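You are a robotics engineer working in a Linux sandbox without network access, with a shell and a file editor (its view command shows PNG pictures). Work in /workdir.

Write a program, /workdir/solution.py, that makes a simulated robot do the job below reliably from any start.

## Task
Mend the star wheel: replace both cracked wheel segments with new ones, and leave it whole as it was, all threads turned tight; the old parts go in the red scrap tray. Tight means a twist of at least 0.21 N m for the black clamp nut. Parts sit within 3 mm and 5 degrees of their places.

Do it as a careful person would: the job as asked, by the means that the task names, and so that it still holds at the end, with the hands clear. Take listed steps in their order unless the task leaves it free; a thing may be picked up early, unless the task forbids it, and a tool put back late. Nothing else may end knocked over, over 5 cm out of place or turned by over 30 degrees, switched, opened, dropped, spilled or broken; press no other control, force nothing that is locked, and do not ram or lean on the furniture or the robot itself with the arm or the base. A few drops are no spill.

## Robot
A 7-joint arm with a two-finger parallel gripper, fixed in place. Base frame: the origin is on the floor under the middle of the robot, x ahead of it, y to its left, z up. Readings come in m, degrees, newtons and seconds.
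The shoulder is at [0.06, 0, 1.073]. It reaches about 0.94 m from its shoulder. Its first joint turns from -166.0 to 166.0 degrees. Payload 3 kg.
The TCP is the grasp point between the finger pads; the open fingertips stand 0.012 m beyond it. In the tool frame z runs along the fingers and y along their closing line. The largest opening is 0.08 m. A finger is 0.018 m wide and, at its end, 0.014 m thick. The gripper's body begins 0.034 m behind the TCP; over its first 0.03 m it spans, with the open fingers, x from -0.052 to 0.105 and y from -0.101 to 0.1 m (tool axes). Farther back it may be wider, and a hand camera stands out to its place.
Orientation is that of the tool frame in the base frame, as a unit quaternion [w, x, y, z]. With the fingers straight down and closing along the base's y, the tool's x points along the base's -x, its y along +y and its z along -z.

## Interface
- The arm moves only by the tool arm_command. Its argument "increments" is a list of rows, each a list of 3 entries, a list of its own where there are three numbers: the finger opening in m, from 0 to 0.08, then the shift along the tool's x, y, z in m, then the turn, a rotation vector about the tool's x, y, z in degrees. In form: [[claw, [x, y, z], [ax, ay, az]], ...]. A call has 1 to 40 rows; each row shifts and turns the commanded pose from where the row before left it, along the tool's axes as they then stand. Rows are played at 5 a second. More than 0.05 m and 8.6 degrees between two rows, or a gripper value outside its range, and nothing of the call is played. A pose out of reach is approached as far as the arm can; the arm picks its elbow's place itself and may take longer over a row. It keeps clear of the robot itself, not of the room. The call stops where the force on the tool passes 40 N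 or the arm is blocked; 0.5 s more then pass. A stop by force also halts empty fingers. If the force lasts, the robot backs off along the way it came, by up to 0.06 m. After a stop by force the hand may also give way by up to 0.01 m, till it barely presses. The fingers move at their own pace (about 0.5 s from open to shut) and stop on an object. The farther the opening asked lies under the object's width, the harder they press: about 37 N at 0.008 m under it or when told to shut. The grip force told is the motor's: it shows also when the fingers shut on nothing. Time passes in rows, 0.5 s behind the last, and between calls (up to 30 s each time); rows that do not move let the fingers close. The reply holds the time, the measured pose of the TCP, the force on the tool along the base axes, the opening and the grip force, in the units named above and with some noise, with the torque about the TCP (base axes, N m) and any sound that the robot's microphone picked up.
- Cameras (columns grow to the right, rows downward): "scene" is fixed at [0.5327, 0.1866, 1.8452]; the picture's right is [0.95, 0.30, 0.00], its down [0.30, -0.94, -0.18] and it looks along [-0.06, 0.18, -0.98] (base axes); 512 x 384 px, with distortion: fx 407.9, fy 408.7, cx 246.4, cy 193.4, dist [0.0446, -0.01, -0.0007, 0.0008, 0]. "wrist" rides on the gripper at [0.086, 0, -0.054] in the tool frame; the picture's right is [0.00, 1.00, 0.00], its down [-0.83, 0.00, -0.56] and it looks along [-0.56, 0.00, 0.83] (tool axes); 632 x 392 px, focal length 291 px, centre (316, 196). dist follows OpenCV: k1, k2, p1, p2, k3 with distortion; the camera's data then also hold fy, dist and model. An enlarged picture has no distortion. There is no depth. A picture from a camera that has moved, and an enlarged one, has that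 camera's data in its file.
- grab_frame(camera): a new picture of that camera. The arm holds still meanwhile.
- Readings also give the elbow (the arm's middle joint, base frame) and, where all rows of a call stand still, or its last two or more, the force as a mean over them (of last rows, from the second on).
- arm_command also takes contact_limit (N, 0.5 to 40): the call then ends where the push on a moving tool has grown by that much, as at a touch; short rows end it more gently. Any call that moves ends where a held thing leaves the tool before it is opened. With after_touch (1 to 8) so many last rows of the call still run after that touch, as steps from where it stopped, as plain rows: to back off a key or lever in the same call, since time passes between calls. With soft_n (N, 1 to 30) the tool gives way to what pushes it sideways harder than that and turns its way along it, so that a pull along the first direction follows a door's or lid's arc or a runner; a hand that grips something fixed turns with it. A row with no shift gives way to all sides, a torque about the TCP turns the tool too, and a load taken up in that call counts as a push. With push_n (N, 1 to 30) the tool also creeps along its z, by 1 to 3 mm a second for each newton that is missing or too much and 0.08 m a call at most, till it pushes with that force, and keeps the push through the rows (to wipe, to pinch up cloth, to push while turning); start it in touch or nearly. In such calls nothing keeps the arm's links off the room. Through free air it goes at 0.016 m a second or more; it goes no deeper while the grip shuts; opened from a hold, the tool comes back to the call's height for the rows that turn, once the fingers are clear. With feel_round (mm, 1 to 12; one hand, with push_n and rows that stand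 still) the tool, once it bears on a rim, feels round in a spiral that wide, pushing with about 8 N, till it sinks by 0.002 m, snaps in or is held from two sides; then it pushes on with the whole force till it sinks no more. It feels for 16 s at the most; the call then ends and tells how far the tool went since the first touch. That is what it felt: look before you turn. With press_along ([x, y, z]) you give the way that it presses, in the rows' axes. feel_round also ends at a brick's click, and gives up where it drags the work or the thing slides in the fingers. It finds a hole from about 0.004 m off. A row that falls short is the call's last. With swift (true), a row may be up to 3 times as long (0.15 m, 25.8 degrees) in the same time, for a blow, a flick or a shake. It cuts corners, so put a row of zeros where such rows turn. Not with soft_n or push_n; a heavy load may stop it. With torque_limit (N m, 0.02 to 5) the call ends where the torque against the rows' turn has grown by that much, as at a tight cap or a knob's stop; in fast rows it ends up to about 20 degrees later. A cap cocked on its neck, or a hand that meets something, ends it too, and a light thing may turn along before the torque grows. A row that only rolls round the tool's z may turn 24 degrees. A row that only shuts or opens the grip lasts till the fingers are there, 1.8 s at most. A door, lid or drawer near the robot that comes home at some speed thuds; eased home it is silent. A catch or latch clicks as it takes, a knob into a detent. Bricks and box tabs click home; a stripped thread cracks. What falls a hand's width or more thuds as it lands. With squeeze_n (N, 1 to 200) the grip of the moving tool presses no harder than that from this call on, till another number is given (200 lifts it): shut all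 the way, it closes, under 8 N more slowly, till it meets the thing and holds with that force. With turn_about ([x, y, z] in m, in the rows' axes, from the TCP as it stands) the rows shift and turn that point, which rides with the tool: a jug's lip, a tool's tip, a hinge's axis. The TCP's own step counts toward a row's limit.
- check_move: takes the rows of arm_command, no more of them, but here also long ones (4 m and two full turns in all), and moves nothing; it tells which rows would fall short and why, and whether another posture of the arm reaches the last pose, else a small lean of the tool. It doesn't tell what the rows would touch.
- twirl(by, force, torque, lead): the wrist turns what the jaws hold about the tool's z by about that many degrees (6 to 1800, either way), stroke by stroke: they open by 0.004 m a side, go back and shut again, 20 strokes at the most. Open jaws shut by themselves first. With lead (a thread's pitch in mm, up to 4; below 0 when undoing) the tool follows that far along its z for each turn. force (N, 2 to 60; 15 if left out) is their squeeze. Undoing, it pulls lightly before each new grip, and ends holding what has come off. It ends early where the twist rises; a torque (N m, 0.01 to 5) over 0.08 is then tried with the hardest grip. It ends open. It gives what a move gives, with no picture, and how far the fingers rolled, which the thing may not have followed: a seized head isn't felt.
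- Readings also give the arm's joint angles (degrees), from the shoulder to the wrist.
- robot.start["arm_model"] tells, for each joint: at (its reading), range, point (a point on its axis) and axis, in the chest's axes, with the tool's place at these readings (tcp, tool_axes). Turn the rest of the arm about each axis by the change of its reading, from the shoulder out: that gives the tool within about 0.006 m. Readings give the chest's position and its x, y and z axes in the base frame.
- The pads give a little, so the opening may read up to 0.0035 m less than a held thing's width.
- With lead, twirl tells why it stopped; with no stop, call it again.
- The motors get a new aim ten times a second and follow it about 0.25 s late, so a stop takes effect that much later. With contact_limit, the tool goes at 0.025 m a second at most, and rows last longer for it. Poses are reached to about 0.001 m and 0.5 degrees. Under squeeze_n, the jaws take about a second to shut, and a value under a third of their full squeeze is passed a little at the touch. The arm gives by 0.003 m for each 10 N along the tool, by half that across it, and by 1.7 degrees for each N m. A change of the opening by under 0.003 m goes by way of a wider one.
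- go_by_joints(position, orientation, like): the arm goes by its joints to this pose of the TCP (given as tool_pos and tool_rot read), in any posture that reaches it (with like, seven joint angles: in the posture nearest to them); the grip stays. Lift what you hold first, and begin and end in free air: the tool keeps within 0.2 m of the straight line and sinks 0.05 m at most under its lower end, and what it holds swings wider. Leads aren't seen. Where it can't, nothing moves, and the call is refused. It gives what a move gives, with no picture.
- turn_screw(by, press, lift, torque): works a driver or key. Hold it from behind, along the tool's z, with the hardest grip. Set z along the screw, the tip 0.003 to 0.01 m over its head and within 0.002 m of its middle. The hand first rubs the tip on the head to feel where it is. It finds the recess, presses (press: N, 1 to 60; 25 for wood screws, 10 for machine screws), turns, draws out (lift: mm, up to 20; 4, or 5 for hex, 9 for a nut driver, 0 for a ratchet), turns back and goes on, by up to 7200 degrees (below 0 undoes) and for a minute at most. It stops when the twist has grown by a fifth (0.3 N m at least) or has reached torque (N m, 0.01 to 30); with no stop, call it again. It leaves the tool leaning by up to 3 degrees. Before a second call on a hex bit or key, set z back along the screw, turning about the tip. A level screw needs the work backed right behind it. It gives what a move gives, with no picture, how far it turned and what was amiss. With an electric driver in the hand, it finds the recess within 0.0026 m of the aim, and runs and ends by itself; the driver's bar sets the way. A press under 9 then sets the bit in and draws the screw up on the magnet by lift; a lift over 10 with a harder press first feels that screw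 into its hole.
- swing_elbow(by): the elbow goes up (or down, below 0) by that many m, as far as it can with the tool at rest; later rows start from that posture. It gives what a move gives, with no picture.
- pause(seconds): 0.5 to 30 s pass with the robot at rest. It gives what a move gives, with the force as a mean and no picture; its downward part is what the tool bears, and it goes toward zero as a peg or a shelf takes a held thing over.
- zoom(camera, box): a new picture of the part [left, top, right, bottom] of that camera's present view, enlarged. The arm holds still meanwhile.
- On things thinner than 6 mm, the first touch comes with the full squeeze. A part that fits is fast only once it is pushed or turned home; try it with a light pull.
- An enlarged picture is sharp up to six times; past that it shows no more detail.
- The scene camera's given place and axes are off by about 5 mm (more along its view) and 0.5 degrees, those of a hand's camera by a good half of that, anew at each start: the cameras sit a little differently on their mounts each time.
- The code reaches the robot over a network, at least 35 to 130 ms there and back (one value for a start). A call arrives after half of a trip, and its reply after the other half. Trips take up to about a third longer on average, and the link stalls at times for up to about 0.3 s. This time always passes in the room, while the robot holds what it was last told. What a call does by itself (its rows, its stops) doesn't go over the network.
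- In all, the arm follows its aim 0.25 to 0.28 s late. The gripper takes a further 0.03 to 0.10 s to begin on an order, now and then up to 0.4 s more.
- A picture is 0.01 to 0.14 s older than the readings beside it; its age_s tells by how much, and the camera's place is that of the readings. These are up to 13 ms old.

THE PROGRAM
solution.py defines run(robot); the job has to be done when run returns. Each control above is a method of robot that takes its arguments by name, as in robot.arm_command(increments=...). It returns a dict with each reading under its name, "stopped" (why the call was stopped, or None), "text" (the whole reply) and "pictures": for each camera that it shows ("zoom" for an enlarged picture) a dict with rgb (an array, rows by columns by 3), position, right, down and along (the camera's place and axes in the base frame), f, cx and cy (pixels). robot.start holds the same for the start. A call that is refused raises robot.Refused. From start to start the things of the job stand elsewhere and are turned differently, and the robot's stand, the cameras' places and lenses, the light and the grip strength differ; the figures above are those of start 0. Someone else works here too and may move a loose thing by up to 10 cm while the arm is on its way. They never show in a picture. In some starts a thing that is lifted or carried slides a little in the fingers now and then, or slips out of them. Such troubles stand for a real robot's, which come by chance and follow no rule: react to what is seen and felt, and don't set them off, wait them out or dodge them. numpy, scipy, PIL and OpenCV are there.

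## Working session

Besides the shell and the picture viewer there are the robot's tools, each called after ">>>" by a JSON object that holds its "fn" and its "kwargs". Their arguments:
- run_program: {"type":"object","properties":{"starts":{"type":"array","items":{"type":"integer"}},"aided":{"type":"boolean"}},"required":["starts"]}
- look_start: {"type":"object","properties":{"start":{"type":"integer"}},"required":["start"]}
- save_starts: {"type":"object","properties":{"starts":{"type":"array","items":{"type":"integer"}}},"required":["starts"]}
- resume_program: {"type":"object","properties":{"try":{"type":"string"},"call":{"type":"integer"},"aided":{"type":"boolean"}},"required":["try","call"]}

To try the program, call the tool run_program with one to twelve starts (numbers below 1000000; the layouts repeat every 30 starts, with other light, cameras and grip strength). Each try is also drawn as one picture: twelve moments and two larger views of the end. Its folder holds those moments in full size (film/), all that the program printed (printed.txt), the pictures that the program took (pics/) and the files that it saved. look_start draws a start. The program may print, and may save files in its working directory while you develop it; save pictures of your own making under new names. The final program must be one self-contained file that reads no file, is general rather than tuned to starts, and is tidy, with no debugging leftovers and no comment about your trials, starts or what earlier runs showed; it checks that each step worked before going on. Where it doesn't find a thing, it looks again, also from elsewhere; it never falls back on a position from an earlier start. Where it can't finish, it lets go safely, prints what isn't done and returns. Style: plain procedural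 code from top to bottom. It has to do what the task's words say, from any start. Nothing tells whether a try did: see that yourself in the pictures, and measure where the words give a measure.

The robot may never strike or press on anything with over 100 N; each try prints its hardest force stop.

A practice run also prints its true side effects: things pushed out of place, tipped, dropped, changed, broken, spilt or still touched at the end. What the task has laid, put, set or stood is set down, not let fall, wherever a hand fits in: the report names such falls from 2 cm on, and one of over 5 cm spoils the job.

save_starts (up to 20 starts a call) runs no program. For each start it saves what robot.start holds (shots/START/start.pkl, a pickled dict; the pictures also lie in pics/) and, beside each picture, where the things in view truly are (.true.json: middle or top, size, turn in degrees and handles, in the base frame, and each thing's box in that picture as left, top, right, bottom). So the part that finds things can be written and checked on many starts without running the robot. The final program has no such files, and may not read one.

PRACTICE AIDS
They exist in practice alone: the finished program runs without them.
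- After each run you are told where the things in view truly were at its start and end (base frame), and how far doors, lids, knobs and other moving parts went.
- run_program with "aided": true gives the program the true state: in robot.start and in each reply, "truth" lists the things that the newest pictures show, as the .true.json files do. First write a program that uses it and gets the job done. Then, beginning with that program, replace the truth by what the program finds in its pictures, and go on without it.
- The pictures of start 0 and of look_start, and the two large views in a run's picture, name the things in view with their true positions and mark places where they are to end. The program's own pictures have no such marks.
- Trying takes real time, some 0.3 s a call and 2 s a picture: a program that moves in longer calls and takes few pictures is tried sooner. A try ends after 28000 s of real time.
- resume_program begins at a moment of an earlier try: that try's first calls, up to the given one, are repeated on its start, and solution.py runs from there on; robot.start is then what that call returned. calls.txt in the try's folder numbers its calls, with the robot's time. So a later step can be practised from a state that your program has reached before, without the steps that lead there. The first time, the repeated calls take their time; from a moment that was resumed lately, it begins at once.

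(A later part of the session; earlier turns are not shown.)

View /workdir/dev/mont0.png

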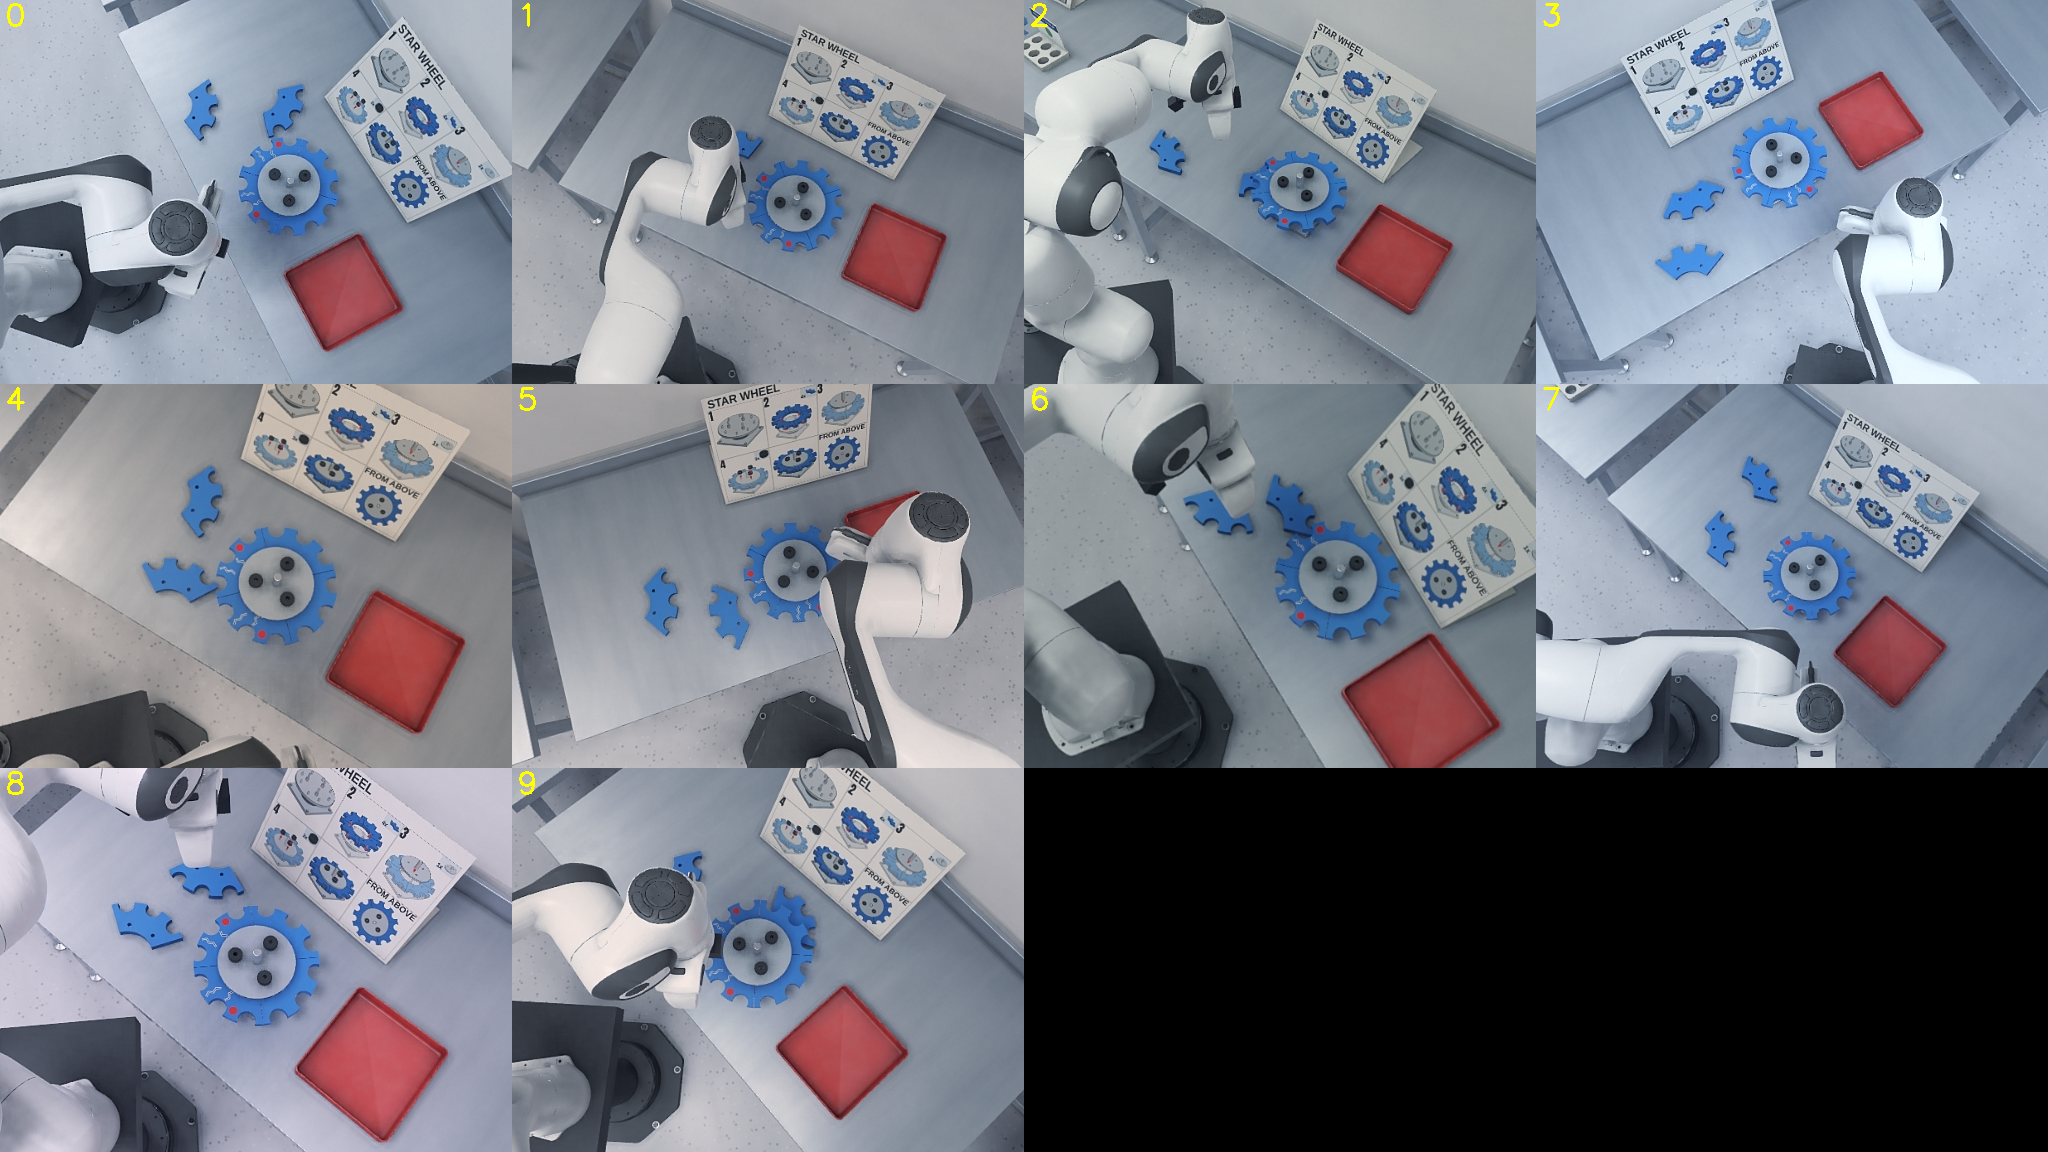

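View /workdir/dev/mont1.png

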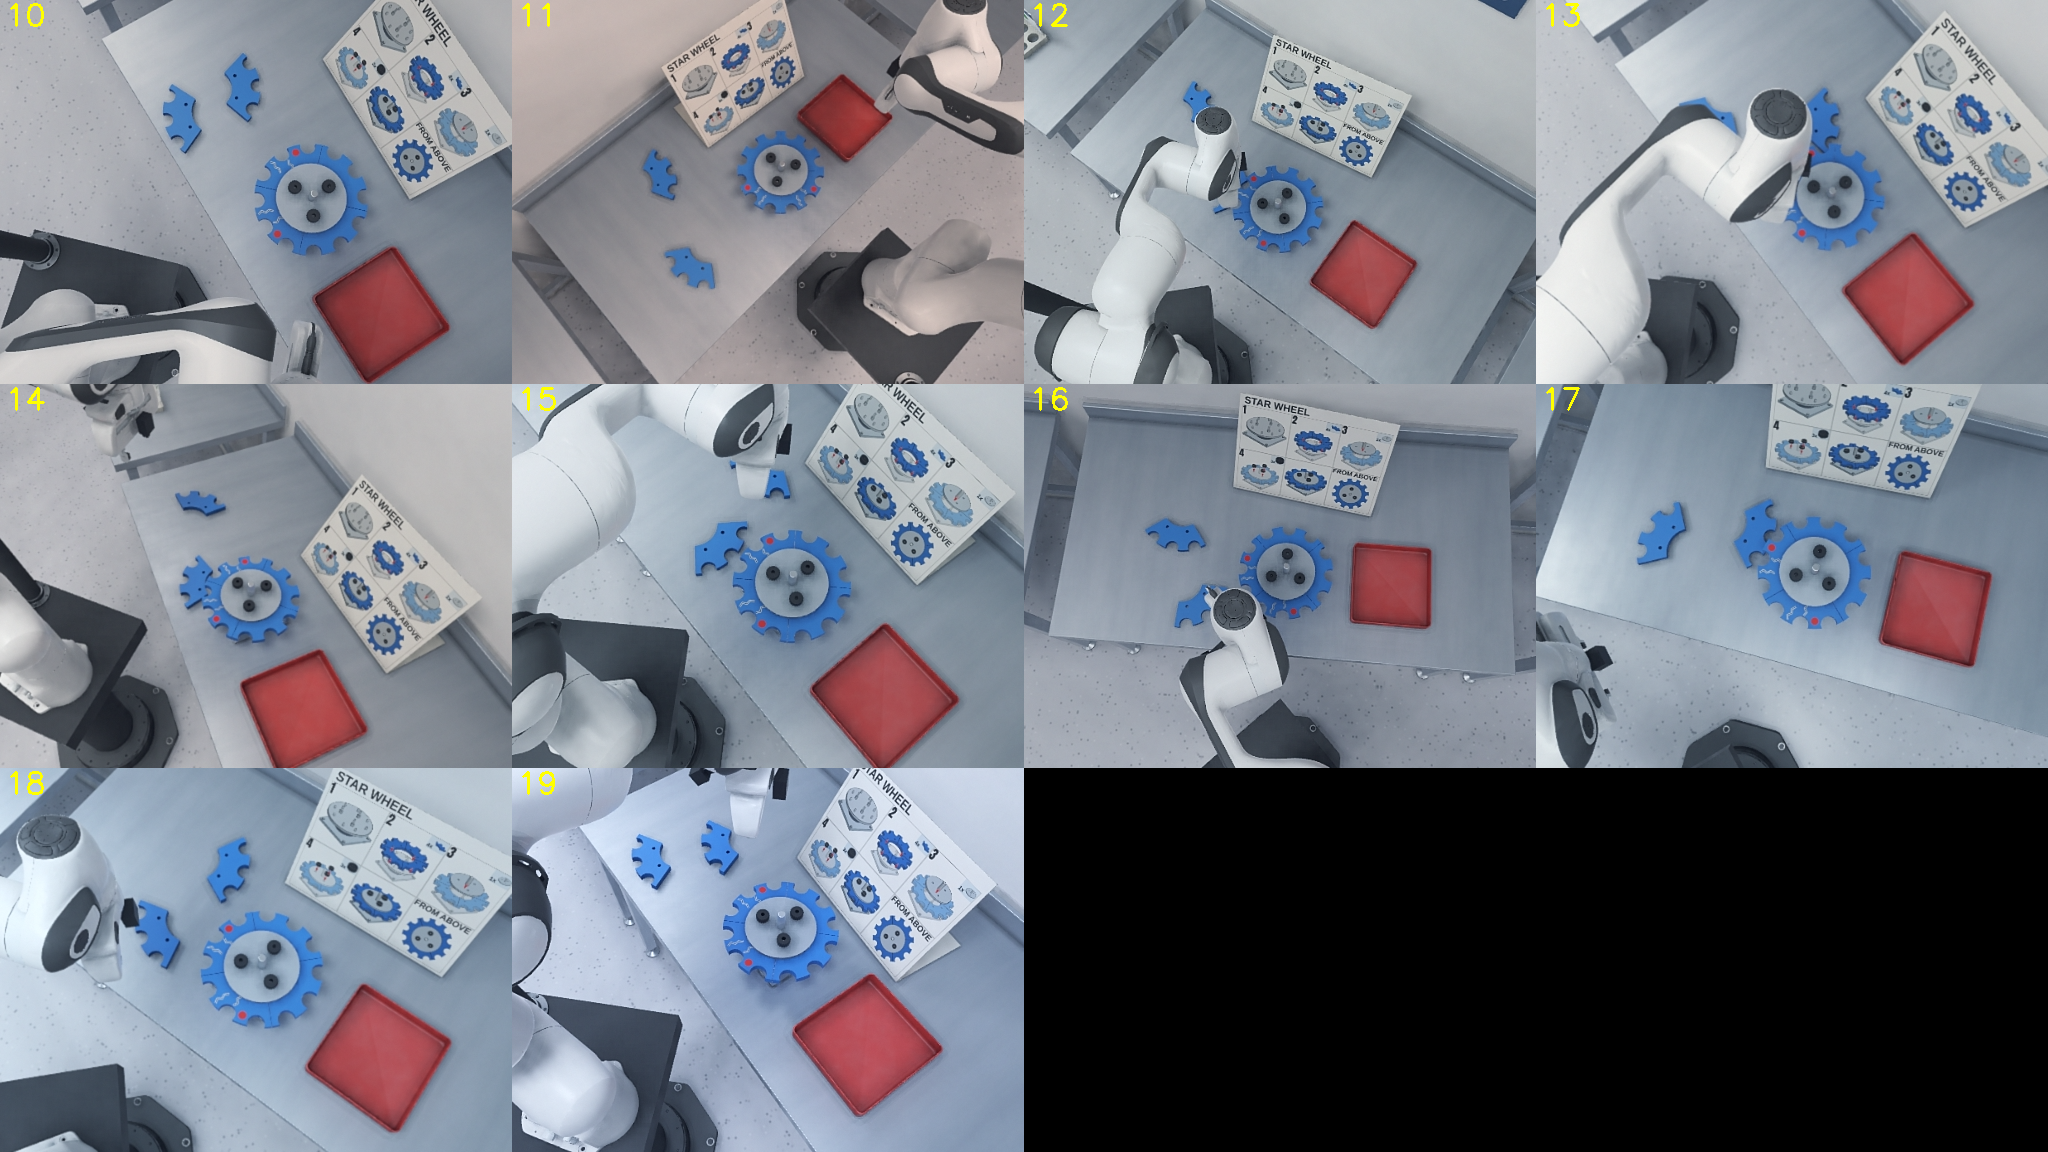

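>>> {"fn": "save_starts", "kwargs": {"starts": [20,21,22,23,24,25,26,27,28,29]}}

```text
shots/20: start.pkl, pics/000_scene.true.json, pics/000_wrist.true.json
shots/21: start.pkl, pics/000_scene.true.json, pics/000_wrist.true.json
shots/22: start.pkl, pics/000_scene.true.json, pics/000_wrist.true.json
shots/23: start.pkl, pics/000_scene.true.json, pics/000_wrist.true.json
shots/24: start.pkl, pics/000_scene.true.json, pics/000_wrist.true.json
shots/25: start.pkl, pics/000_scene.true.json, pics/000_wrist.true.json
shots/26: start.pkl, pics/000_scene.true.json, pics/000_wrist.true.json
shots/27: start.pkl, pics/000_scene.true.json, pics/000_wrist.true.json
shots/28: start.pkl, pics/000_scene.true.json, pics/000_wrist.true.json
shots/29: start.pkl, pics/000_scene.true.json, pics/000_wrist.true.json
```

```bash
cd /workdir; cat > solution.py <<'E'
import numpy as np, pickle
from scipy.spatial.transform import Rotation as Rot

def rot_of(r):
    q=r['tool_rot']; return Rot.from_quat([q[1],q[2],q[3],q[0]]).as_matrix()
def down(yaw):
    return Rot.from_euler('z',yaw,degrees=True).as_matrix()@np.diag([-1.,1,-1])
S={}
def move(robot,p,R,w=0.08,**kw):
    p0=np.array(S['r']['tool_pos']);R0=rot_of(S['r'])
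    d=np.array(p)-p0; rv=Rot.from_matrix(R0.T@R).as_rotvec()
    n=int(max(1,np.ceil(np.linalg.norm(d)/0.04),np.ceil(np.degrees(np.linalg.norm(rv))/8)))
    rows=[]
    for i in range(n):
        Ri=R0@Rot.from_rotvec(rv*i/n).as_matrix()
        rows.append([w,list(Ri.T@d/n),list(np.degrees(rv)/n)])
    S['r']=robot.arm_command(increments=rows,**kw)
    print(S['r']['text'], list(S['r']['pictures']))
    return S['r']
def run(robot):
    S['r']=robot.start
    print(robot.start['truth'])
    r=robot.zoom(camera='scene',box=[320,10,512,230])
    r=robot.zoom(camera='scene',box=[230,130,350,245])
    C=np.array([0.569,0.428,0])
    u=np.array([1,1,0])/2**.5; v=np.array([-1,1,0])/2**.5
    move(robot,C+[0,0,1.05],down(45))
    r=robot.grab_frame(camera='wrist')
    print(r['text'])
    r=robot.zoom(camera='wrist',box=[100,0,532,268])
    move(robot,C+[0,0,0.92]-0.05*u,down(45))
    r=robot.grab_frame(camera='wrist')
    r=robot.zoom(camera='wrist',box=[216,100,416,224])
    # leaflet
    Rl=down(45)@Rot.from_euler('y',-20,degrees=True).as_matrix()
    move(robot,C+[0,0,1.0]+0.05*u,Rl)
    r=robot.grab_frame(camera='wrist')
    move(robot,C+[0,0,0.92]-0.15*u,down(45))
    move(robot,C+[0,0,0.80]-0.22*u,Rl)
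    r=robot.grab_frame(camera='wrist')
E
```

```text
(no output)
```

>>> {"fn": "run_program", "kwargs": {"starts": [0], "aided": true}}

```text
start 0: the program ran to its end; ended at 9 s after 13 calls; force stops 0; side effects: none; picture: runs/004_start0/film.png
truly, at the start (base frame, m): blue wheel segment middle [0.629, 0.488, 0.81], turned -45.0 degrees; blue wheel segment middle [0.494, 0.651, 0.748], turned -105.0 degrees; blue wheel segment middle [0.271, 0.58, 0.748], turned -80.0 degrees; blue wheel segment middle [0.629, 0.368, 0.81], turned -135.0 degrees; round clamp plate middle [0.569, 0.428, 0.846], turned -45.0 degrees; black clamp nut middle [0.6, 0.459, 0.836], turned -45.0 degrees; black clamp nut middle [0.527, 0.439, 0.836], turned -45.0 degrees; black clamp nut middle [0.581, 0.385, 0.836], turned -45.0 degrees; cracked wheel segment middle [0.509, 0.488, 0.81], turned 45.0 degrees; cracked wheel segment middle [0.509, 0.368, 0.81], turned 135.0 degrees; red scrap tray top [0.781, 0.216, 0.744], turned -45.0 degrees
truly, at the end (base frame, m): blue wheel segment middle [0.629, 0.488, 0.81], turned -45.0 degrees; blue wheel segment middle [0.494, 0.651, 0.748], turned -105.0 degrees; blue wheel segment middle [0.271, 0.58, 0.748], turned -80.0 degrees; blue wheel segment middle [0.629, 0.368, 0.81], turned -135.0 degrees; round clamp plate middle [0.569, 0.428, 0.846], turned -45.0 degrees; black clamp nut middle [0.6, 0.459, 0.836], turned -45.0 degrees; black clamp nut middle [0.527, 0.439, 0.836], turned -45.0 degrees; black clamp nut middle [0.581, 0.385, 0.836], turned -45.0 degrees; cracked wheel segment middle [0.509, 0.488, 0.81], turned 45.0 degrees; cracked wheel segment middle [0.509, 0.368, 0.81], turned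 135.0 degrees; red scrap tray top [0.781, 0.216, 0.744], turned -45.0 degrees; red scrap tray middle [0.781, 0.216, 0.757], turned -45.0 degrees
086, 0.016], 'yaw': 45.0, 'tilt': 0, 'foot_top_z': [0.802, 0.818]}, {'name': 'cracked wheel segment', 'centre': [0.509, 0.368, 0.81], 'size': [0.183, 0.086, 0.016], 'yaw': 135.0, 'tilt': 0, 'foot_top_z': [0.802, 0.818]}, {'name': 'red scrap tray', 'top': [0.781, 0.216, 0.744], 'size': [0.208, 0.218], 'yaw': -45.0}]
clock: 2.2
tool_pos: [0.5671, 0.4268, 1.0494]
tool_rot: [-0.003, -0.385, 0.923, -0.002]
contact_force: [-0.1, 0.2, -0.1]
ft_torque: [0.02, 0.04, 0.02]
width: 0.08
grip_force: 0.1
joint angles: [33.5, 21.5, 7.8, 92.6, -3.2, 66.4, -3.2]
elbow: [0.2101, 0.1148, 1.3378]
joints allow a turn about the tool's z of: [130.0, -230.0]
chest position: [-0.0, -0.0002, 1.073]
chest axes: [[1.0, 0.0, 0.0], [0.0, 1.0, 0.0001], [0.0, -0.0001, 1.0]] []
taken
clock: 3.9
tool_pos: [0.535, 0.3934, 0.92]
tool_rot: [0.002, -0.38, 0.925, 0.003]
contact_force: [-0.6, -0.7, 0.4]
ft_torque: [0.0, 0.02, -0.02]
width: 0.08
grip_force: 0.2
joint angles: [32.4, 22.2, 7.7, 112.2, -3.8, 45.5, -2.6]
elbow: [0.2185, 0.1164, 1.3322]
joints allow a turn about the tool's z of: [130.0, -240.0]
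chest position: [-0.0, -0.0001, 1.073]
chest axes: [[1.0, 0.0, 0.0], [0.0, 1.0, 0.0], [0.0, 0.0, 1.0]] []
clock: 5.7
tool_pos: [0.6059, 0.465, 1.0006]
tool_rot: [0.161, -0.377, 0.91, 0.067]
contact_force: [-0.6, -0.4, 0.1]
ft_torque: [0.04, 0.0, 0.01]
width: 0.08
grip_force: 0.1
joint angles: [32.3, 24.7, 8.7, 102.0, -3.2, 33.6, -3.1]
elbow: [0.2263, 0.1219, 1.3256]
joints allow a turn about the tool's z of: [150.0, -230.0]
chest position: [-0.0001, -0.0002, 1.073]
chest axes: [[1.0, 0.0, 0.0001], [0.0, 1.0, 0.0001], [-0.0001, -0.0001, 1.0]] []
clock: 7.7
tool_pos: [0.4633, 0.3207, 0.9187]
tool_rot: [0.002, -0.383, 0.924, -0.001]
contact_force: [0.5, -1.0, -0.2]
ft_torque: [-0.03, 0.02, -0.01]
width: 0.08
grip_force: 0.1
joint angles: [29.6, 7.7, 8.9, 134.0, -2.3, 38.3, -4.9]
elbow: [0.1596, 0.0716, 1.3744]
joints allow a turn about the tool's z of: [120.0, -210.0]
chest position: [-0.0, -0.0001, 1.073]
chest axes: [[1.0, 0.0, 0.0], [0.0, 1.0, 0.0], [0.0, 0.0, 1.0]] []
clock: 9.2
tool_pos: [0.4131, 0.2717, 0.8007]
tool_rot: [0.159, -0.378, 0.91, 0.066]
contact_force: [-0.1, -0.1, -0.2]
ft_torque: [0.02, 0.02, -0.01]
width: 0.08
grip_force: 0.1
joint angles: [26.5, 19.8, 9.4, 156.3, -0.9, -15.4, -9.4]
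elbow: [0.2177, 0.0936, 1.3438]
joints allow a turn about the tool's z of: [200.0, -270.0]
chest position: [-0.0, -0.0001, 1.073]
chest axes: [[1.0, 0.0, 0.0], [0.0, 1.0, 0.0], [0.0, 0.0, 1.0]] []
```

```bash
cd /workdir; ls runs/004_start0 runs/004_start0/pics; cat runs/004_start0/calls.txt | cut -c1-200; for f in runs/004_start0/pics/*.json; do echo $f; cat $f | cut -c1-300; echo; done; python3 -c "
import cv2,glob
for f in sorted(glob.glob('runs/004_start0/pics/*.png')): print(f,cv2.imread(f).shape)"
```

```text
runs/004_start0:
calls.txt
film
film.png
pics
printed.txt
solution.py

runs/004_start0/pics:
000_scene.json
000_scene.png
000_wrist.json
000_wrist.png
001_zoom.json
001_zoom.png
002_zoom.json
002_zoom.png
004_wrist.json
004_wrist.png
005_zoom.json
005_zoom.png
007_wrist.json
007_wrist.png
008_zoom.json
008_zoom.png
011_wrist.json
011_wrist.png
014_wrist.json
014_wrist.png
1 0.1 s zoom
2 0.2 s zoom
3 2.2 s arm_command
4 2.3 s grab_frame
5 2.4 s zoom
6 3.9 s arm_command
7 4.0 s grab_frame
8 4.1 s zoom
9 5.7 s arm_command
10 5.8 s grab_frame
11 7.7 s arm_command
12 9.2 s arm_command
13 9.3 s grab_frame
runs/004_start0/pics/000_scene.json
{"position": [0.5327, 0.1866, 1.8452], "right": [0.9538, 0.3004, 0.0], "down": [0.2953, -0.9375, -0.1841], "along": [-0.0553, 0.1756, -0.9829], "f": 407.9, "cx": 246.4, "cy": 193.4, "fy": 408.7, "dist": [0.0446, -0.01, -0.0007, 0.0008, 0], "model": "radial", "age_s": 0.018}

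runs/004_start0/pics/000_wrist.json
{"position": [0.3501, 0.212, 1.123], "right": [-0.0003, 1.0, 0.0009], "down": [0.826, -0.0002, 0.5635], "along": [0.5635, 0.0008, -0.826], "f": 290.6, "cx": 316.0, "cy": 196.0, "age_s": 0.043}

runs/004_start0/pics/001_zoom.json
{"position": [0.5327, 0.1866, 1.8452], "right": [0.9538, 0.3004, 0.0], "down": [0.2953, -0.9375, -0.1841], "along": [-0.0553, 0.1756, -0.9829], "f": 720.1, "cx": 50.1, "cy": 319.5, "age_s": 0.045}

runs/004_start0/pics/002_zoom.json
{"position": [0.5327, 0.1866, 1.8452], "right": [0.9538, 0.3004, 0.0], "down": [0.2953, -0.9375, -0.1841], "along": [-0.0553, 0.1756, -0.9829], "f": 1365.8, "cx": 110.5, "cy": 211.5, "age_s": 0.022}

runs/004_start0/pics/004_wrist.json
{"position": [0.5065, 0.3656, 1.1038], "right": [-0.7092, 0.705, -0.0018], "down": [0.5835, 0.5885, 0.5597], "along": [0.3957, 0.3959, -0.8287], "f": 290.6, "cx": 316.0, "cy": 196.0, "age_s": 0.044}

runs/004_start0/pics/005_zoom.json
{"position": [0.5064, 0.3655, 1.1036], "right": [-0.7086, 0.7056, -0.0016], "down": [0.5838, 0.5876, 0.5603], "along": [0.3964, 0.3961, -0.8283], "f": 425.1, "cx": 316.0, "cy": 286.7, "age_s": 0.021}

runs/004_start0/pics/007_wrist.json
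{"position": [0.4734, 0.3327, 0.9739], "right": [-0.7021, 0.712, 0.0022], "down": [0.5866, 0.5766, 0.5687], "along": [0.4036, 0.4006, -0.8225], "f": 290.6, "cx": 316.0, "cy": 196.0, "age_s": 0.035}

runs/004_start0/pics/008_zoom.json
{"position": [0.4734, 0.3327, 0.9739], "right": [-0.7021, 0.7121, 0.0021], "down": [0.5866, 0.5766, 0.5686], "along": [0.4036, 0.4005, -0.8226], "f": 918.4, "cx": 316.0, "cy": 303.4, "age_s": 0.036}

runs/004_start0/pics/011_wrist.json
{"position": [0.5357, 0.3945, 1.0224], "right": [-0.7075, 0.7067, -0.001], "down": [0.4098, 0.4114, 0.8141], "along": [0.5758, 0.5755, -0.5807], "f": 290.6, "cx": 316.0, "cy": 196.0, "age_s": 0.04}

runs/004_start0/pics/014_wrist.json
{"position": [0.3428, 0.2011, 0.8226], "right": [-0.7077, 0.7065, -0.0013], "down": [0.414, 0.4162, 0.8096], "along": [0.5725, 0.5724, -0.587], "f": 290.6, "cx": 316.0, "cy": 196.0, "age_s": 0.046}

runs/004_start0/pics/000_scene.png (384, 512, 3)
runs/004_start0/pics/000_wrist.png (392, 632, 3)
runs/004_start0/pics/001_zoom.png (384, 512, 3)
runs/004_start0/pics/002_zoom.png (384, 512, 3)
runs/004_start0/pics/004_wrist.png (392, 632, 3)
runs/004_start0/pics/005_zoom.png (392, 632, 3)
runs/004_start0/pics/007_wrist.png (392, 632, 3)
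runs/004_start0/pics/008_zoom.png (392, 632, 3)
runs/004_start0/pics/011_wrist.png (392, 632, 3)
runs/004_start0/pics/014_wrist.png (392, 632, 3)
```

View /workdir/runs/004_start0/pics/011_wrist.png

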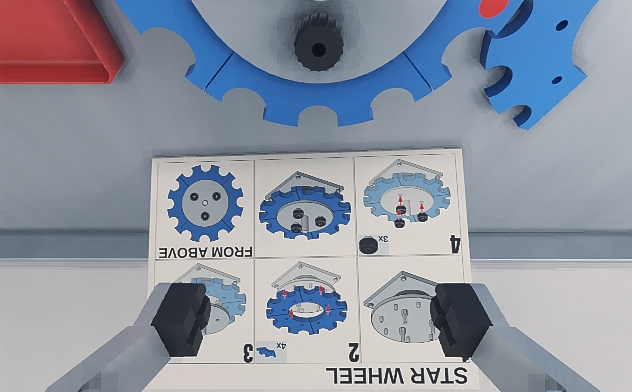

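View /workdir/runs/004_start0/pics/007_wrist.png

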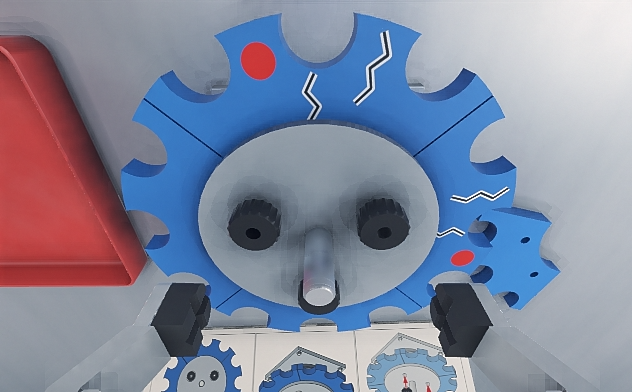

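View /workdir/runs/004_start0/pics/014_wrist.png

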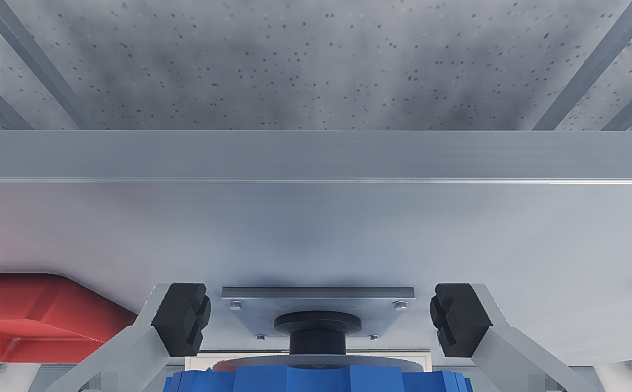

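View /workdir/runs/004_start0/pics/001_zoom.png

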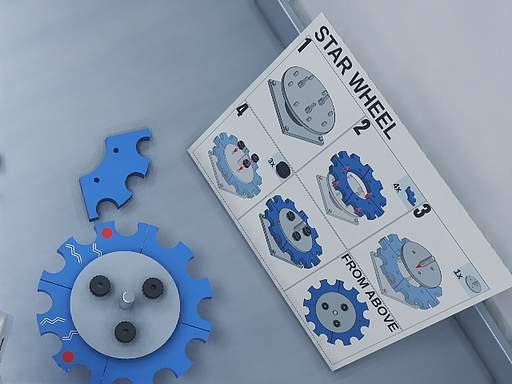

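View /workdir/runs/004_start0/pics/002_zoom.png

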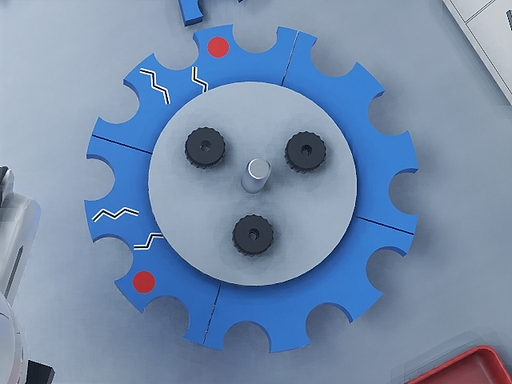

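```bash
cd /workdir; cat > dev/lay.py <<'E'
import pickle, numpy as np, cv2, json
for s in range(30):
    t=json.load(open(f'shots/{s}/pics/000_scene.true.json'))['things']
    pl=[x for x in t if 'plate' in x['name']][0]
    C=np.array(pl['centre'][:2]); a=np.radians(pl['yaw']+90)
    u=np.array([np.cos(a),np.sin(a)]); v=np.array([-u[1],u[0]])
    out=f"{s:2d} C={C} yaw={pl['yaw']} |C-sh|={np.linalg.norm(C-[0.06,0]):.2f}"
    for x in t:
        c=np.array(x.get('centre',x.get('top')))
        if 'blue' in x['name'] and c[2]<0.8:
            d=c[:2]-C
            out+=f" | u={d@u:.3f} v={d@v:.3f} r={np.linalg.norm(d):.3f} yaw={(x['yaw']-pl['yaw']+180)%360-180:.0f} reach={np.linalg.norm(c[:2]-[0.06,0]):.2f}"
        if 'leaf' in x['name']: d=c[:2]-C; out+=f" leaf {d@u:.3f} {d@v:.3f}"
    out+=' cr '+str([ (x['yaw']-pl['yaw'])%360 for x in t if 'crack' in x['name']])
    print(out)
ims=[]
for s in range(20,30):
    d=pickle.load(open(f'shots/{s}/start.pkl','rb'))
    im=d['pictures']['scene']['rgb'].copy()
    cv2.putText(im,str(s),(5,25),0,1,(255,255,0),2)
    ims.append(im)
sub=ims+[np.zeros_like(ims[0])]*2
M=np.vstack([np.hstack(sub[r*4:r*4+4]) for r in range(3)])
cv2.imwrite(f'dev/mont2.png',M[...,::-1])
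E
python3 dev/lay.py
```

```text
 0 C=[0.569 0.428] yaw=-45.0 |C-sh|=0.67 | u=0.105 v=0.211 r=0.235 yaw=-60 reach=0.78 | u=-0.103 v=0.318 r=0.335 yaw=-35 reach=0.62 cr [90.0, 180.0]
 1 C=[0.534 0.393] yaw=-45.0 |C-sh|=0.62 | u=0.104 v=0.247 r=0.268 yaw=34 reach=0.74 | u=-0.112 v=0.356 r=0.373 yaw=-9 reach=0.58 cr [90.0, 180.0]
 2 C=[0.534 0.392] yaw=-45.0 |C-sh|=0.62 | u=0.012 v=0.131 r=0.131 yaw=-108 reach=0.63 | u=-0.080 v=0.421 r=0.428 yaw=-30 reach=0.64 cr [90.0, 180.0]
 3 C=[0.605 0.392] yaw=-45.0 |C-sh|=0.67 | u=0.041 v=0.255 r=0.258 yaw=177 reach=0.72 | u=-0.108 v=0.339 r=0.356 yaw=-22 reach=0.60 cr [90.0, 180.0]
 4 C=[0.498 0.357] yaw=-45.0 |C-sh|=0.57 | u=0.103 v=0.259 r=0.279 yaw=-67 reach=0.70 | u=-0.088 v=0.200 r=0.219 yaw=15 reach=0.49 cr [90.0, 180.0]
 5 C=[0.463 0.322] yaw=-45.0 |C-sh|=0.52 | u=0.049 v=0.354 r=0.357 yaw=-103 reach=0.64 | u=-0.045 v=0.196 r=0.201 yaw=94 reach=0.49 cr [90.0, 180.0]
 6 C=[ 0.555 -0.05 ] yaw=-90.0 |C-sh|=0.50 | u=0.026 v=0.217 r=0.219 yaw=-2 reach=0.55 | u=-0.122 v=0.292 r=0.316 yaw=-148 reach=0.44 cr [90.0, 180.0]
 7 C=[0.569 0.357] yaw=-45.0 |C-sh|=0.62 | u=0.150 v=0.339 r=0.371 yaw=-18 reach=0.80 | u=-0.077 v=0.289 r=0.299 yaw=-40 reach=0.57 cr [90.0, 180.0]
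 8 C=[0.428 0.286] yaw=-45.0 |C-sh|=0.47 | u=0.109 v=0.238 r=0.261 yaw=-157 reach=0.60 | u=-0.071 v=0.266 r=0.275 yaw=14 reach=0.44 cr [90.0, 180.0]
 9 C=[0.499 0.357] yaw=-45.0 |C-sh|=0.57 | u=-0.011 v=0.292 r=0.292 yaw=-71 reach=0.60 | u=0.141 v=0.018 r=0.142 yaw=-14 reach=0.70 cr [90.0, 180.0]
10 C=[0.428 0.428] yaw=-45.0 |C-sh|=0.56 | u=0.023 v=0.339 r=0.340 yaw=-28 reach=0.70 | u=-0.150 v=0.349 r=0.380 yaw=160 reach=0.57 cr [90.0, 180.0]
11 C=[0.505 0.   ] yaw=-90.0 |C-sh|=0.45 | u=0.268 v=0.267 r=0.378 yaw=-110 reach=0.76 | u=-0.019 v=0.385 r=0.385 yaw=102 reach=0.57 cr [90.0, 180.0]
12 C=[0.392 0.393] yaw=-45.0 |C-sh|=0.51 | u=0.148 v=0.419 r=0.444 yaw=-32 reach=0.81 | u=-0.017 v=0.170 r=0.171 yaw=104 reach=0.54 cr [90.0, 180.0]
13 C=[0.463 0.463] yaw=-45.0 |C-sh|=0.61 | u=0.124 v=0.175 r=0.215 yaw=-37 reach=0.77 | u=-0.105 v=0.361 r=0.376 yaw=-158 reach=0.65 cr [90.0, 180.0]
14 C=[0.428 0.357] yaw=-45.0 |C-sh|=0.51 | u=-0.111 v=0.146 r=0.184 yaw=150 reach=0.42 | u=0.003 v=0.441 r=0.441 yaw=49 reach=0.67 cr [90.0, 180.0]
15 C=[0.392 0.322] yaw=-45.0 |C-sh|=0.46 | u=0.150 v=0.284 r=0.321 yaw=-163 reach=0.67 | u=-0.051 v=0.199 r=0.206 yaw=-81 reach=0.45 cr [90.0, 180.0]
16 C=[0.392 0.463] yaw=-45.0 |C-sh|=0.57 | u=0.103 v=0.329 r=0.344 yaw=171 reach=0.79 | u=-0.100 v=0.236 r=0.257 yaw=-138 reach=0.57 cr [90.0, 180.0]
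17 C=[0.534 0.463] yaw=-45.0 |C-sh|=0.66 | u=0.071 v=0.163 r=0.177 yaw=-93 reach=0.75 | u=0.005 v=0.385 r=0.385 yaw=74 reach=0.77 cr [90.0, 180.0]
18 C=[0.498 0.357] yaw=-45.0 |C-sh|=0.57 | u=0.180 v=0.224 r=0.288 yaw=-71 reach=0.76 | u=-0.054 v=0.260 r=0.265 yaw=148 reach=0.55 cr [90.0, 180.0]
19 C=[0.357 0.428] yaw=-45.0 |C-sh|=0.52 | u=0.050 v=0.332 r=0.335 yaw=159 reach=0.70 | u=-0.121 v=0.397 r=0.415 yaw=164 reach=0.63 leaf 0.272 -0.035 cr [90.0, 180.0]
20 C=[0.499 0.428] yaw=-45.0 |C-sh|=0.61 | u=0.106 v=0.215 r=0.240 yaw=83 reach=0.75 | u=-0.049 v=0.389 r=0.392 yaw=109 reach=0.68 cr [90.0, 180.0]
21 C=[0.534 0.322] yaw=-45.0 |C-sh|=0.57 | u=0.036 v=0.260 r=0.262 yaw=166 reach=0.62 | u=-0.128 v=0.319 r=0.344 yaw=153 reach=0.48 cr [90.0, 180.0]
22 C=[0.463 0.463] yaw=-45.0 |C-sh|=0.61 | u=0.139 v=0.308 r=0.338 yaw=-162 reach=0.83 | u=-0.098 v=0.346 r=0.360 yaw=-169 reach=0.65 cr [90.0, 180.0]
23 C=[0.392 0.393] yaw=-45.0 |C-sh|=0.51 | u=0.215 v=0.331 r=0.395 yaw=124 reach=0.82 | u=-0.093 v=0.230 r=0.248 yaw=-108 reach=0.50 cr [90.0, 180.0]
24 C=[ 0.555 -0.1  ] yaw=-90.0 |C-sh|=0.51 | u=0.134 v=0.398 r=0.420 yaw=103 reach=0.70 | u=0.000 v=0.227 r=0.227 yaw=-97 reach=0.51 cr [90.0, 180.0]
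25 C=[0.498 0.428] yaw=-45.0 |C-sh|=0.61 | u=0.037 v=0.345 r=0.347 yaw=-16 reach=0.73 | u=-0.130 v=0.199 r=0.238 yaw=-16 reach=0.52 cr [90.0, 180.0]
26 C=[0.569 0.428] yaw=-45.0 |C-sh|=0.67 | u=0.083 v=0.259 r=0.272 yaw=105 reach=0.77 | u=-0.109 v=0.303 r=0.322 yaw=-158 reach=0.61 cr [90.0, 180.0]
27 C=[0.463 0.392] yaw=-45.0 |C-sh|=0.56 | u=0.060 v=0.180 r=0.190 yaw=-170 reach=0.65 | u=-0.086 v=0.183 r=0.202 yaw=-13 reach=0.51 cr [90.0, 180.0]
28 C=[0.392 0.463] yaw=-45.0 |C-sh|=0.57 | u=0.057 v=0.215 r=0.222 yaw=86 reach=0.69 | u=-0.125 v=0.298 r=0.323 yaw=-17 reach=0.59 leaf 0.290 -0.068 cr [90.0, 180.0]
29 C=[0.392 0.393] yaw=-45.0 |C-sh|=0.51 | u=0.073 v=0.204 r=0.217 yaw=80 reach=0.64 | u=-0.132 v=0.255 r=0.287 yaw=-7 reach=0.48 cr [90.0, 180.0]
```

View /workdir/dev/mont2.png

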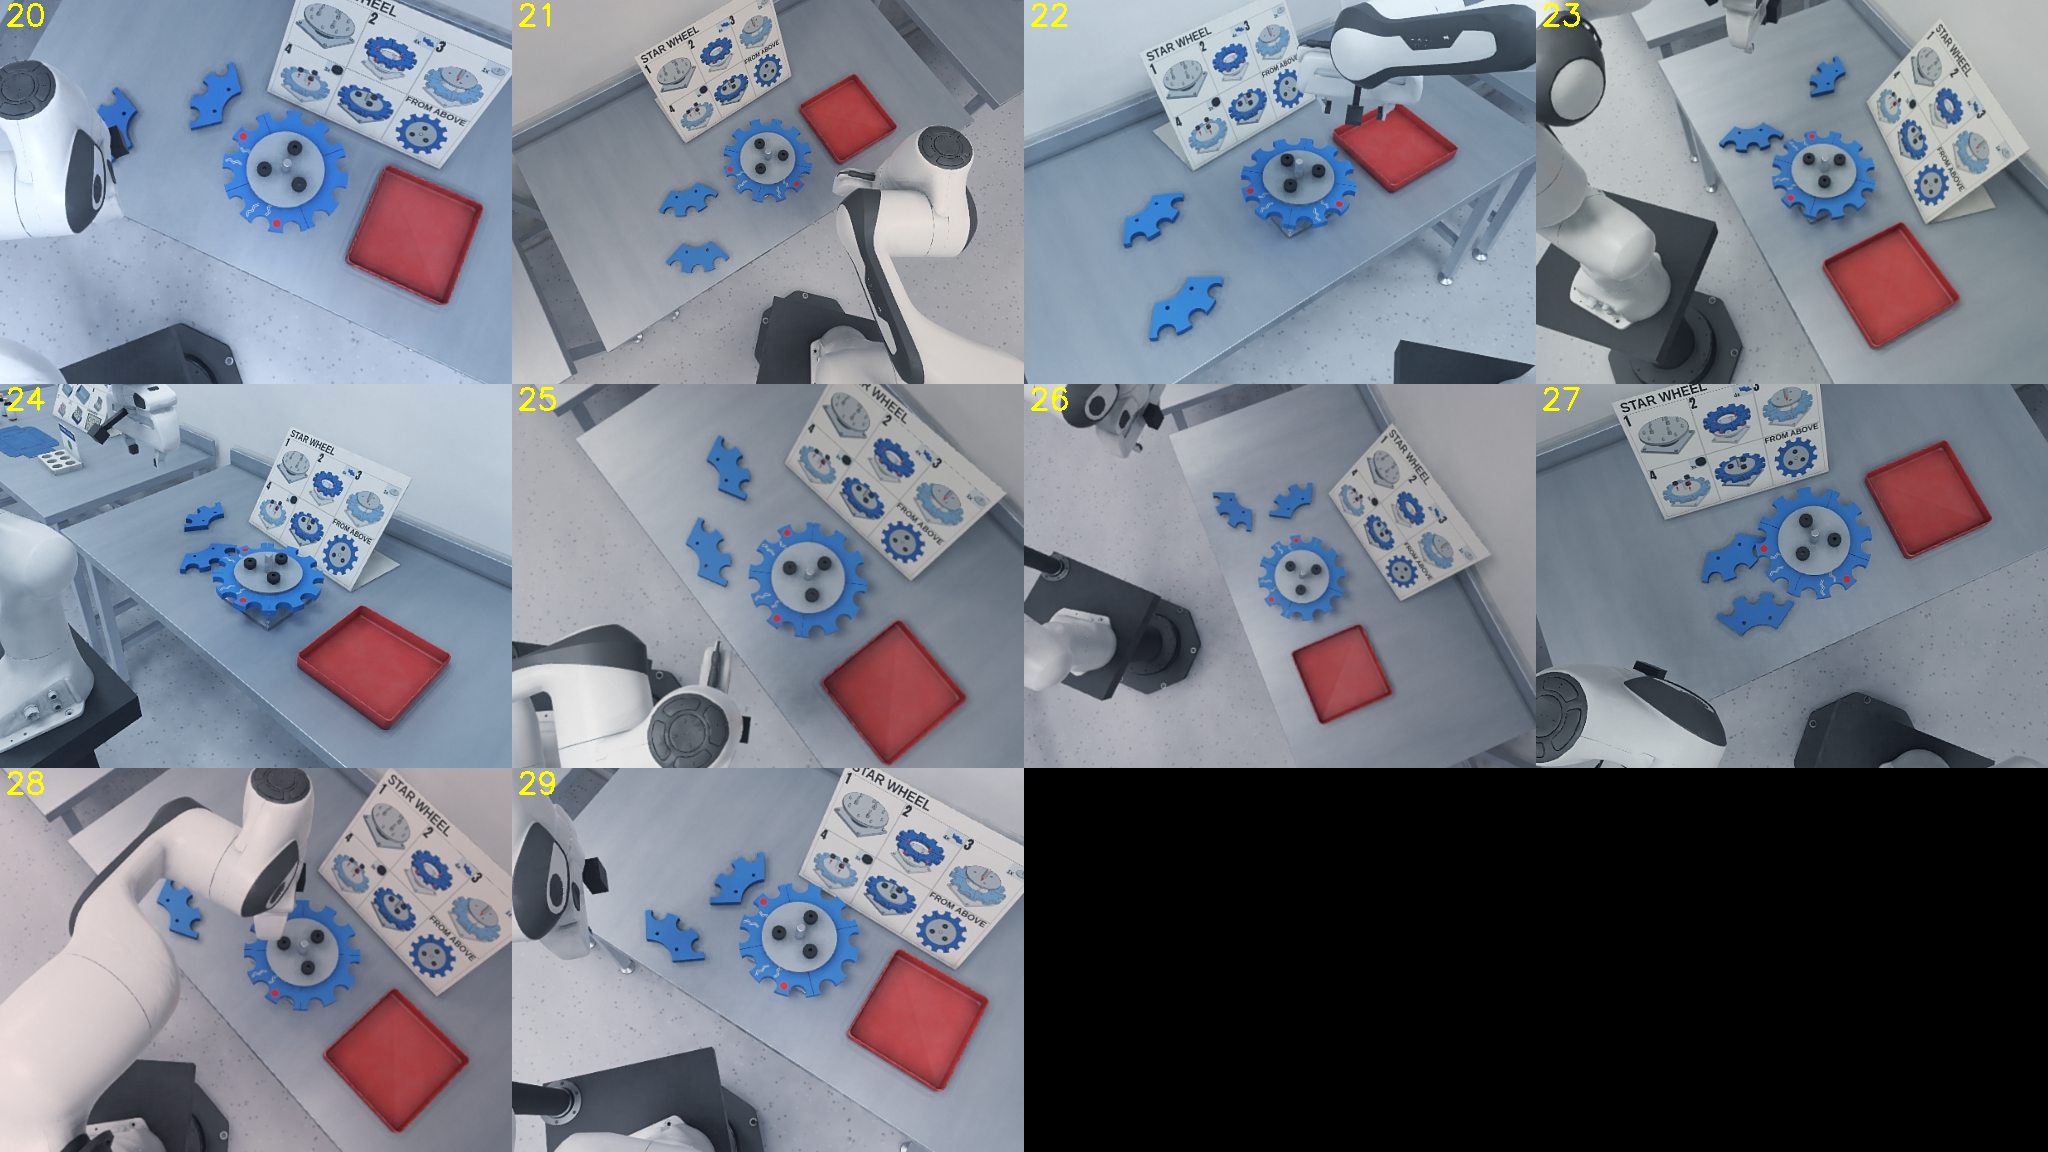

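```bash
cd /workdir; cat > dev/lib0.py <<'E'
import numpy as np, pickle
from scipy.spatial.transform import Rotation as Rot
np.set_printoptions(precision=4,suppress=True)
def rot_of(r):
    q=r['tool_rot']; return Rot.from_quat([q[1],q[2],q[3],q[0]]).as_matrix()
def down(yaw):
    return Rot.from_euler('z',yaw,degrees=True).as_matrix()@np.diag([-1.,1,-1])
def yaw_of(R): return np.degrees(np.arctan2(-R[0,1],R[1,1]))
S={}
def show(tag,r):
    S['r']=r
    R=rot_of(r)
    extra=[l for l in r['text'].split('\n') if not l.split(':')[0] in ('clock','tool_pos','tool_rot','contact_force','ft_torque','width','grip_force','joint angles','elbow','chest position','chest axes') and not l.startswith('joints allow')]
    print(tag,'t',r['clock'],'p',r['tool_pos'],'yaw %.2f'%yaw_of(R),'z',R[:2,2],'F',r['contact_force'],'T',r['ft_torque'],'w',r['width'],'g',r['grip_force'],'j7',r['joint angles'][6],r['stopped'],extra)
    return r
def move(robot,p,R,w=None,step=0.04,hold=0,tag='move',**kw):
    if w is None: w=S['w']
    S['w']=w
    p0=np.array(S['r']['tool_pos']);R0=rot_of(S['r'])
    d=np.array(p)-p0; rv=Rot.from_matrix(R0.T@R).as_rotvec()
    n=int(max(1,np.ceil(np.linalg.norm(d)/step),np.ceil(np.degrees(np.linalg.norm(rv))/8)))
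    rows=[]
    for i in range(n):
        Ri=R0@Rot.from_rotvec(rv*i/n).as_matrix()
        rows.append([w,list(Ri.T@d/n),list(np.degrees(rv)/n)])
    rows+=[[w,[0,0,0],[0,0,0]]]*hold
    return show(tag+' '+str(np.array(p)),robot.arm_command(increments=rows,**kw))
def grip(robot,w,n=1,**kw):
    S['w']=w
    return show('grip',robot.arm_command(increments=[[w,[0,0,0],[0,0,0]]]*n,**kw))
def begin(robot):
    S['r']=robot.start; S['w']=0.08
E
cat dev/lib0.py > solution.py; cat >> solution.py <<'E'
def run(robot):
    begin(robot)
    C=np.array([0.569,0.428,0])
    u=np.array([1,1,0])/2**.5; v=np.array([-1,1,0])/2**.5
    move(robot,C+[0,0,1.0],down(45))
    for i in range(3): show('pause',robot.pause(seconds=0.5))
    N=C+0.044*(u*np.cos(np.radians(120))+v*np.sin(np.radians(120)))
    move(robot,N+[0,0,0.9],down(45+120-180),w=0.044,hold=2)
    for i in range(2): show('pause',robot.pause(seconds=0.5))
    move(robot,N+[0,0,0.9],down(45+120-180),hold=1)
    move(robot,N+[0,0,0.9],down(45+120-180),hold=1)
    robot.grab_frame(camera='wrist')
    move(robot,N+[0,0,0.845],down(45+120-180),step=0.01,contact_limit=5,hold=1)
    robot.grab_frame(camera='wrist')
    r=show('twirl',robot.twirl(by=-360,force=30,lead=-1.5))
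    print(r['text'])
    robot.grab_frame(camera='wrist')
    robot.zoom(camera='scene',box=[230,130,350,245])
E
```

```text
(no output)
```

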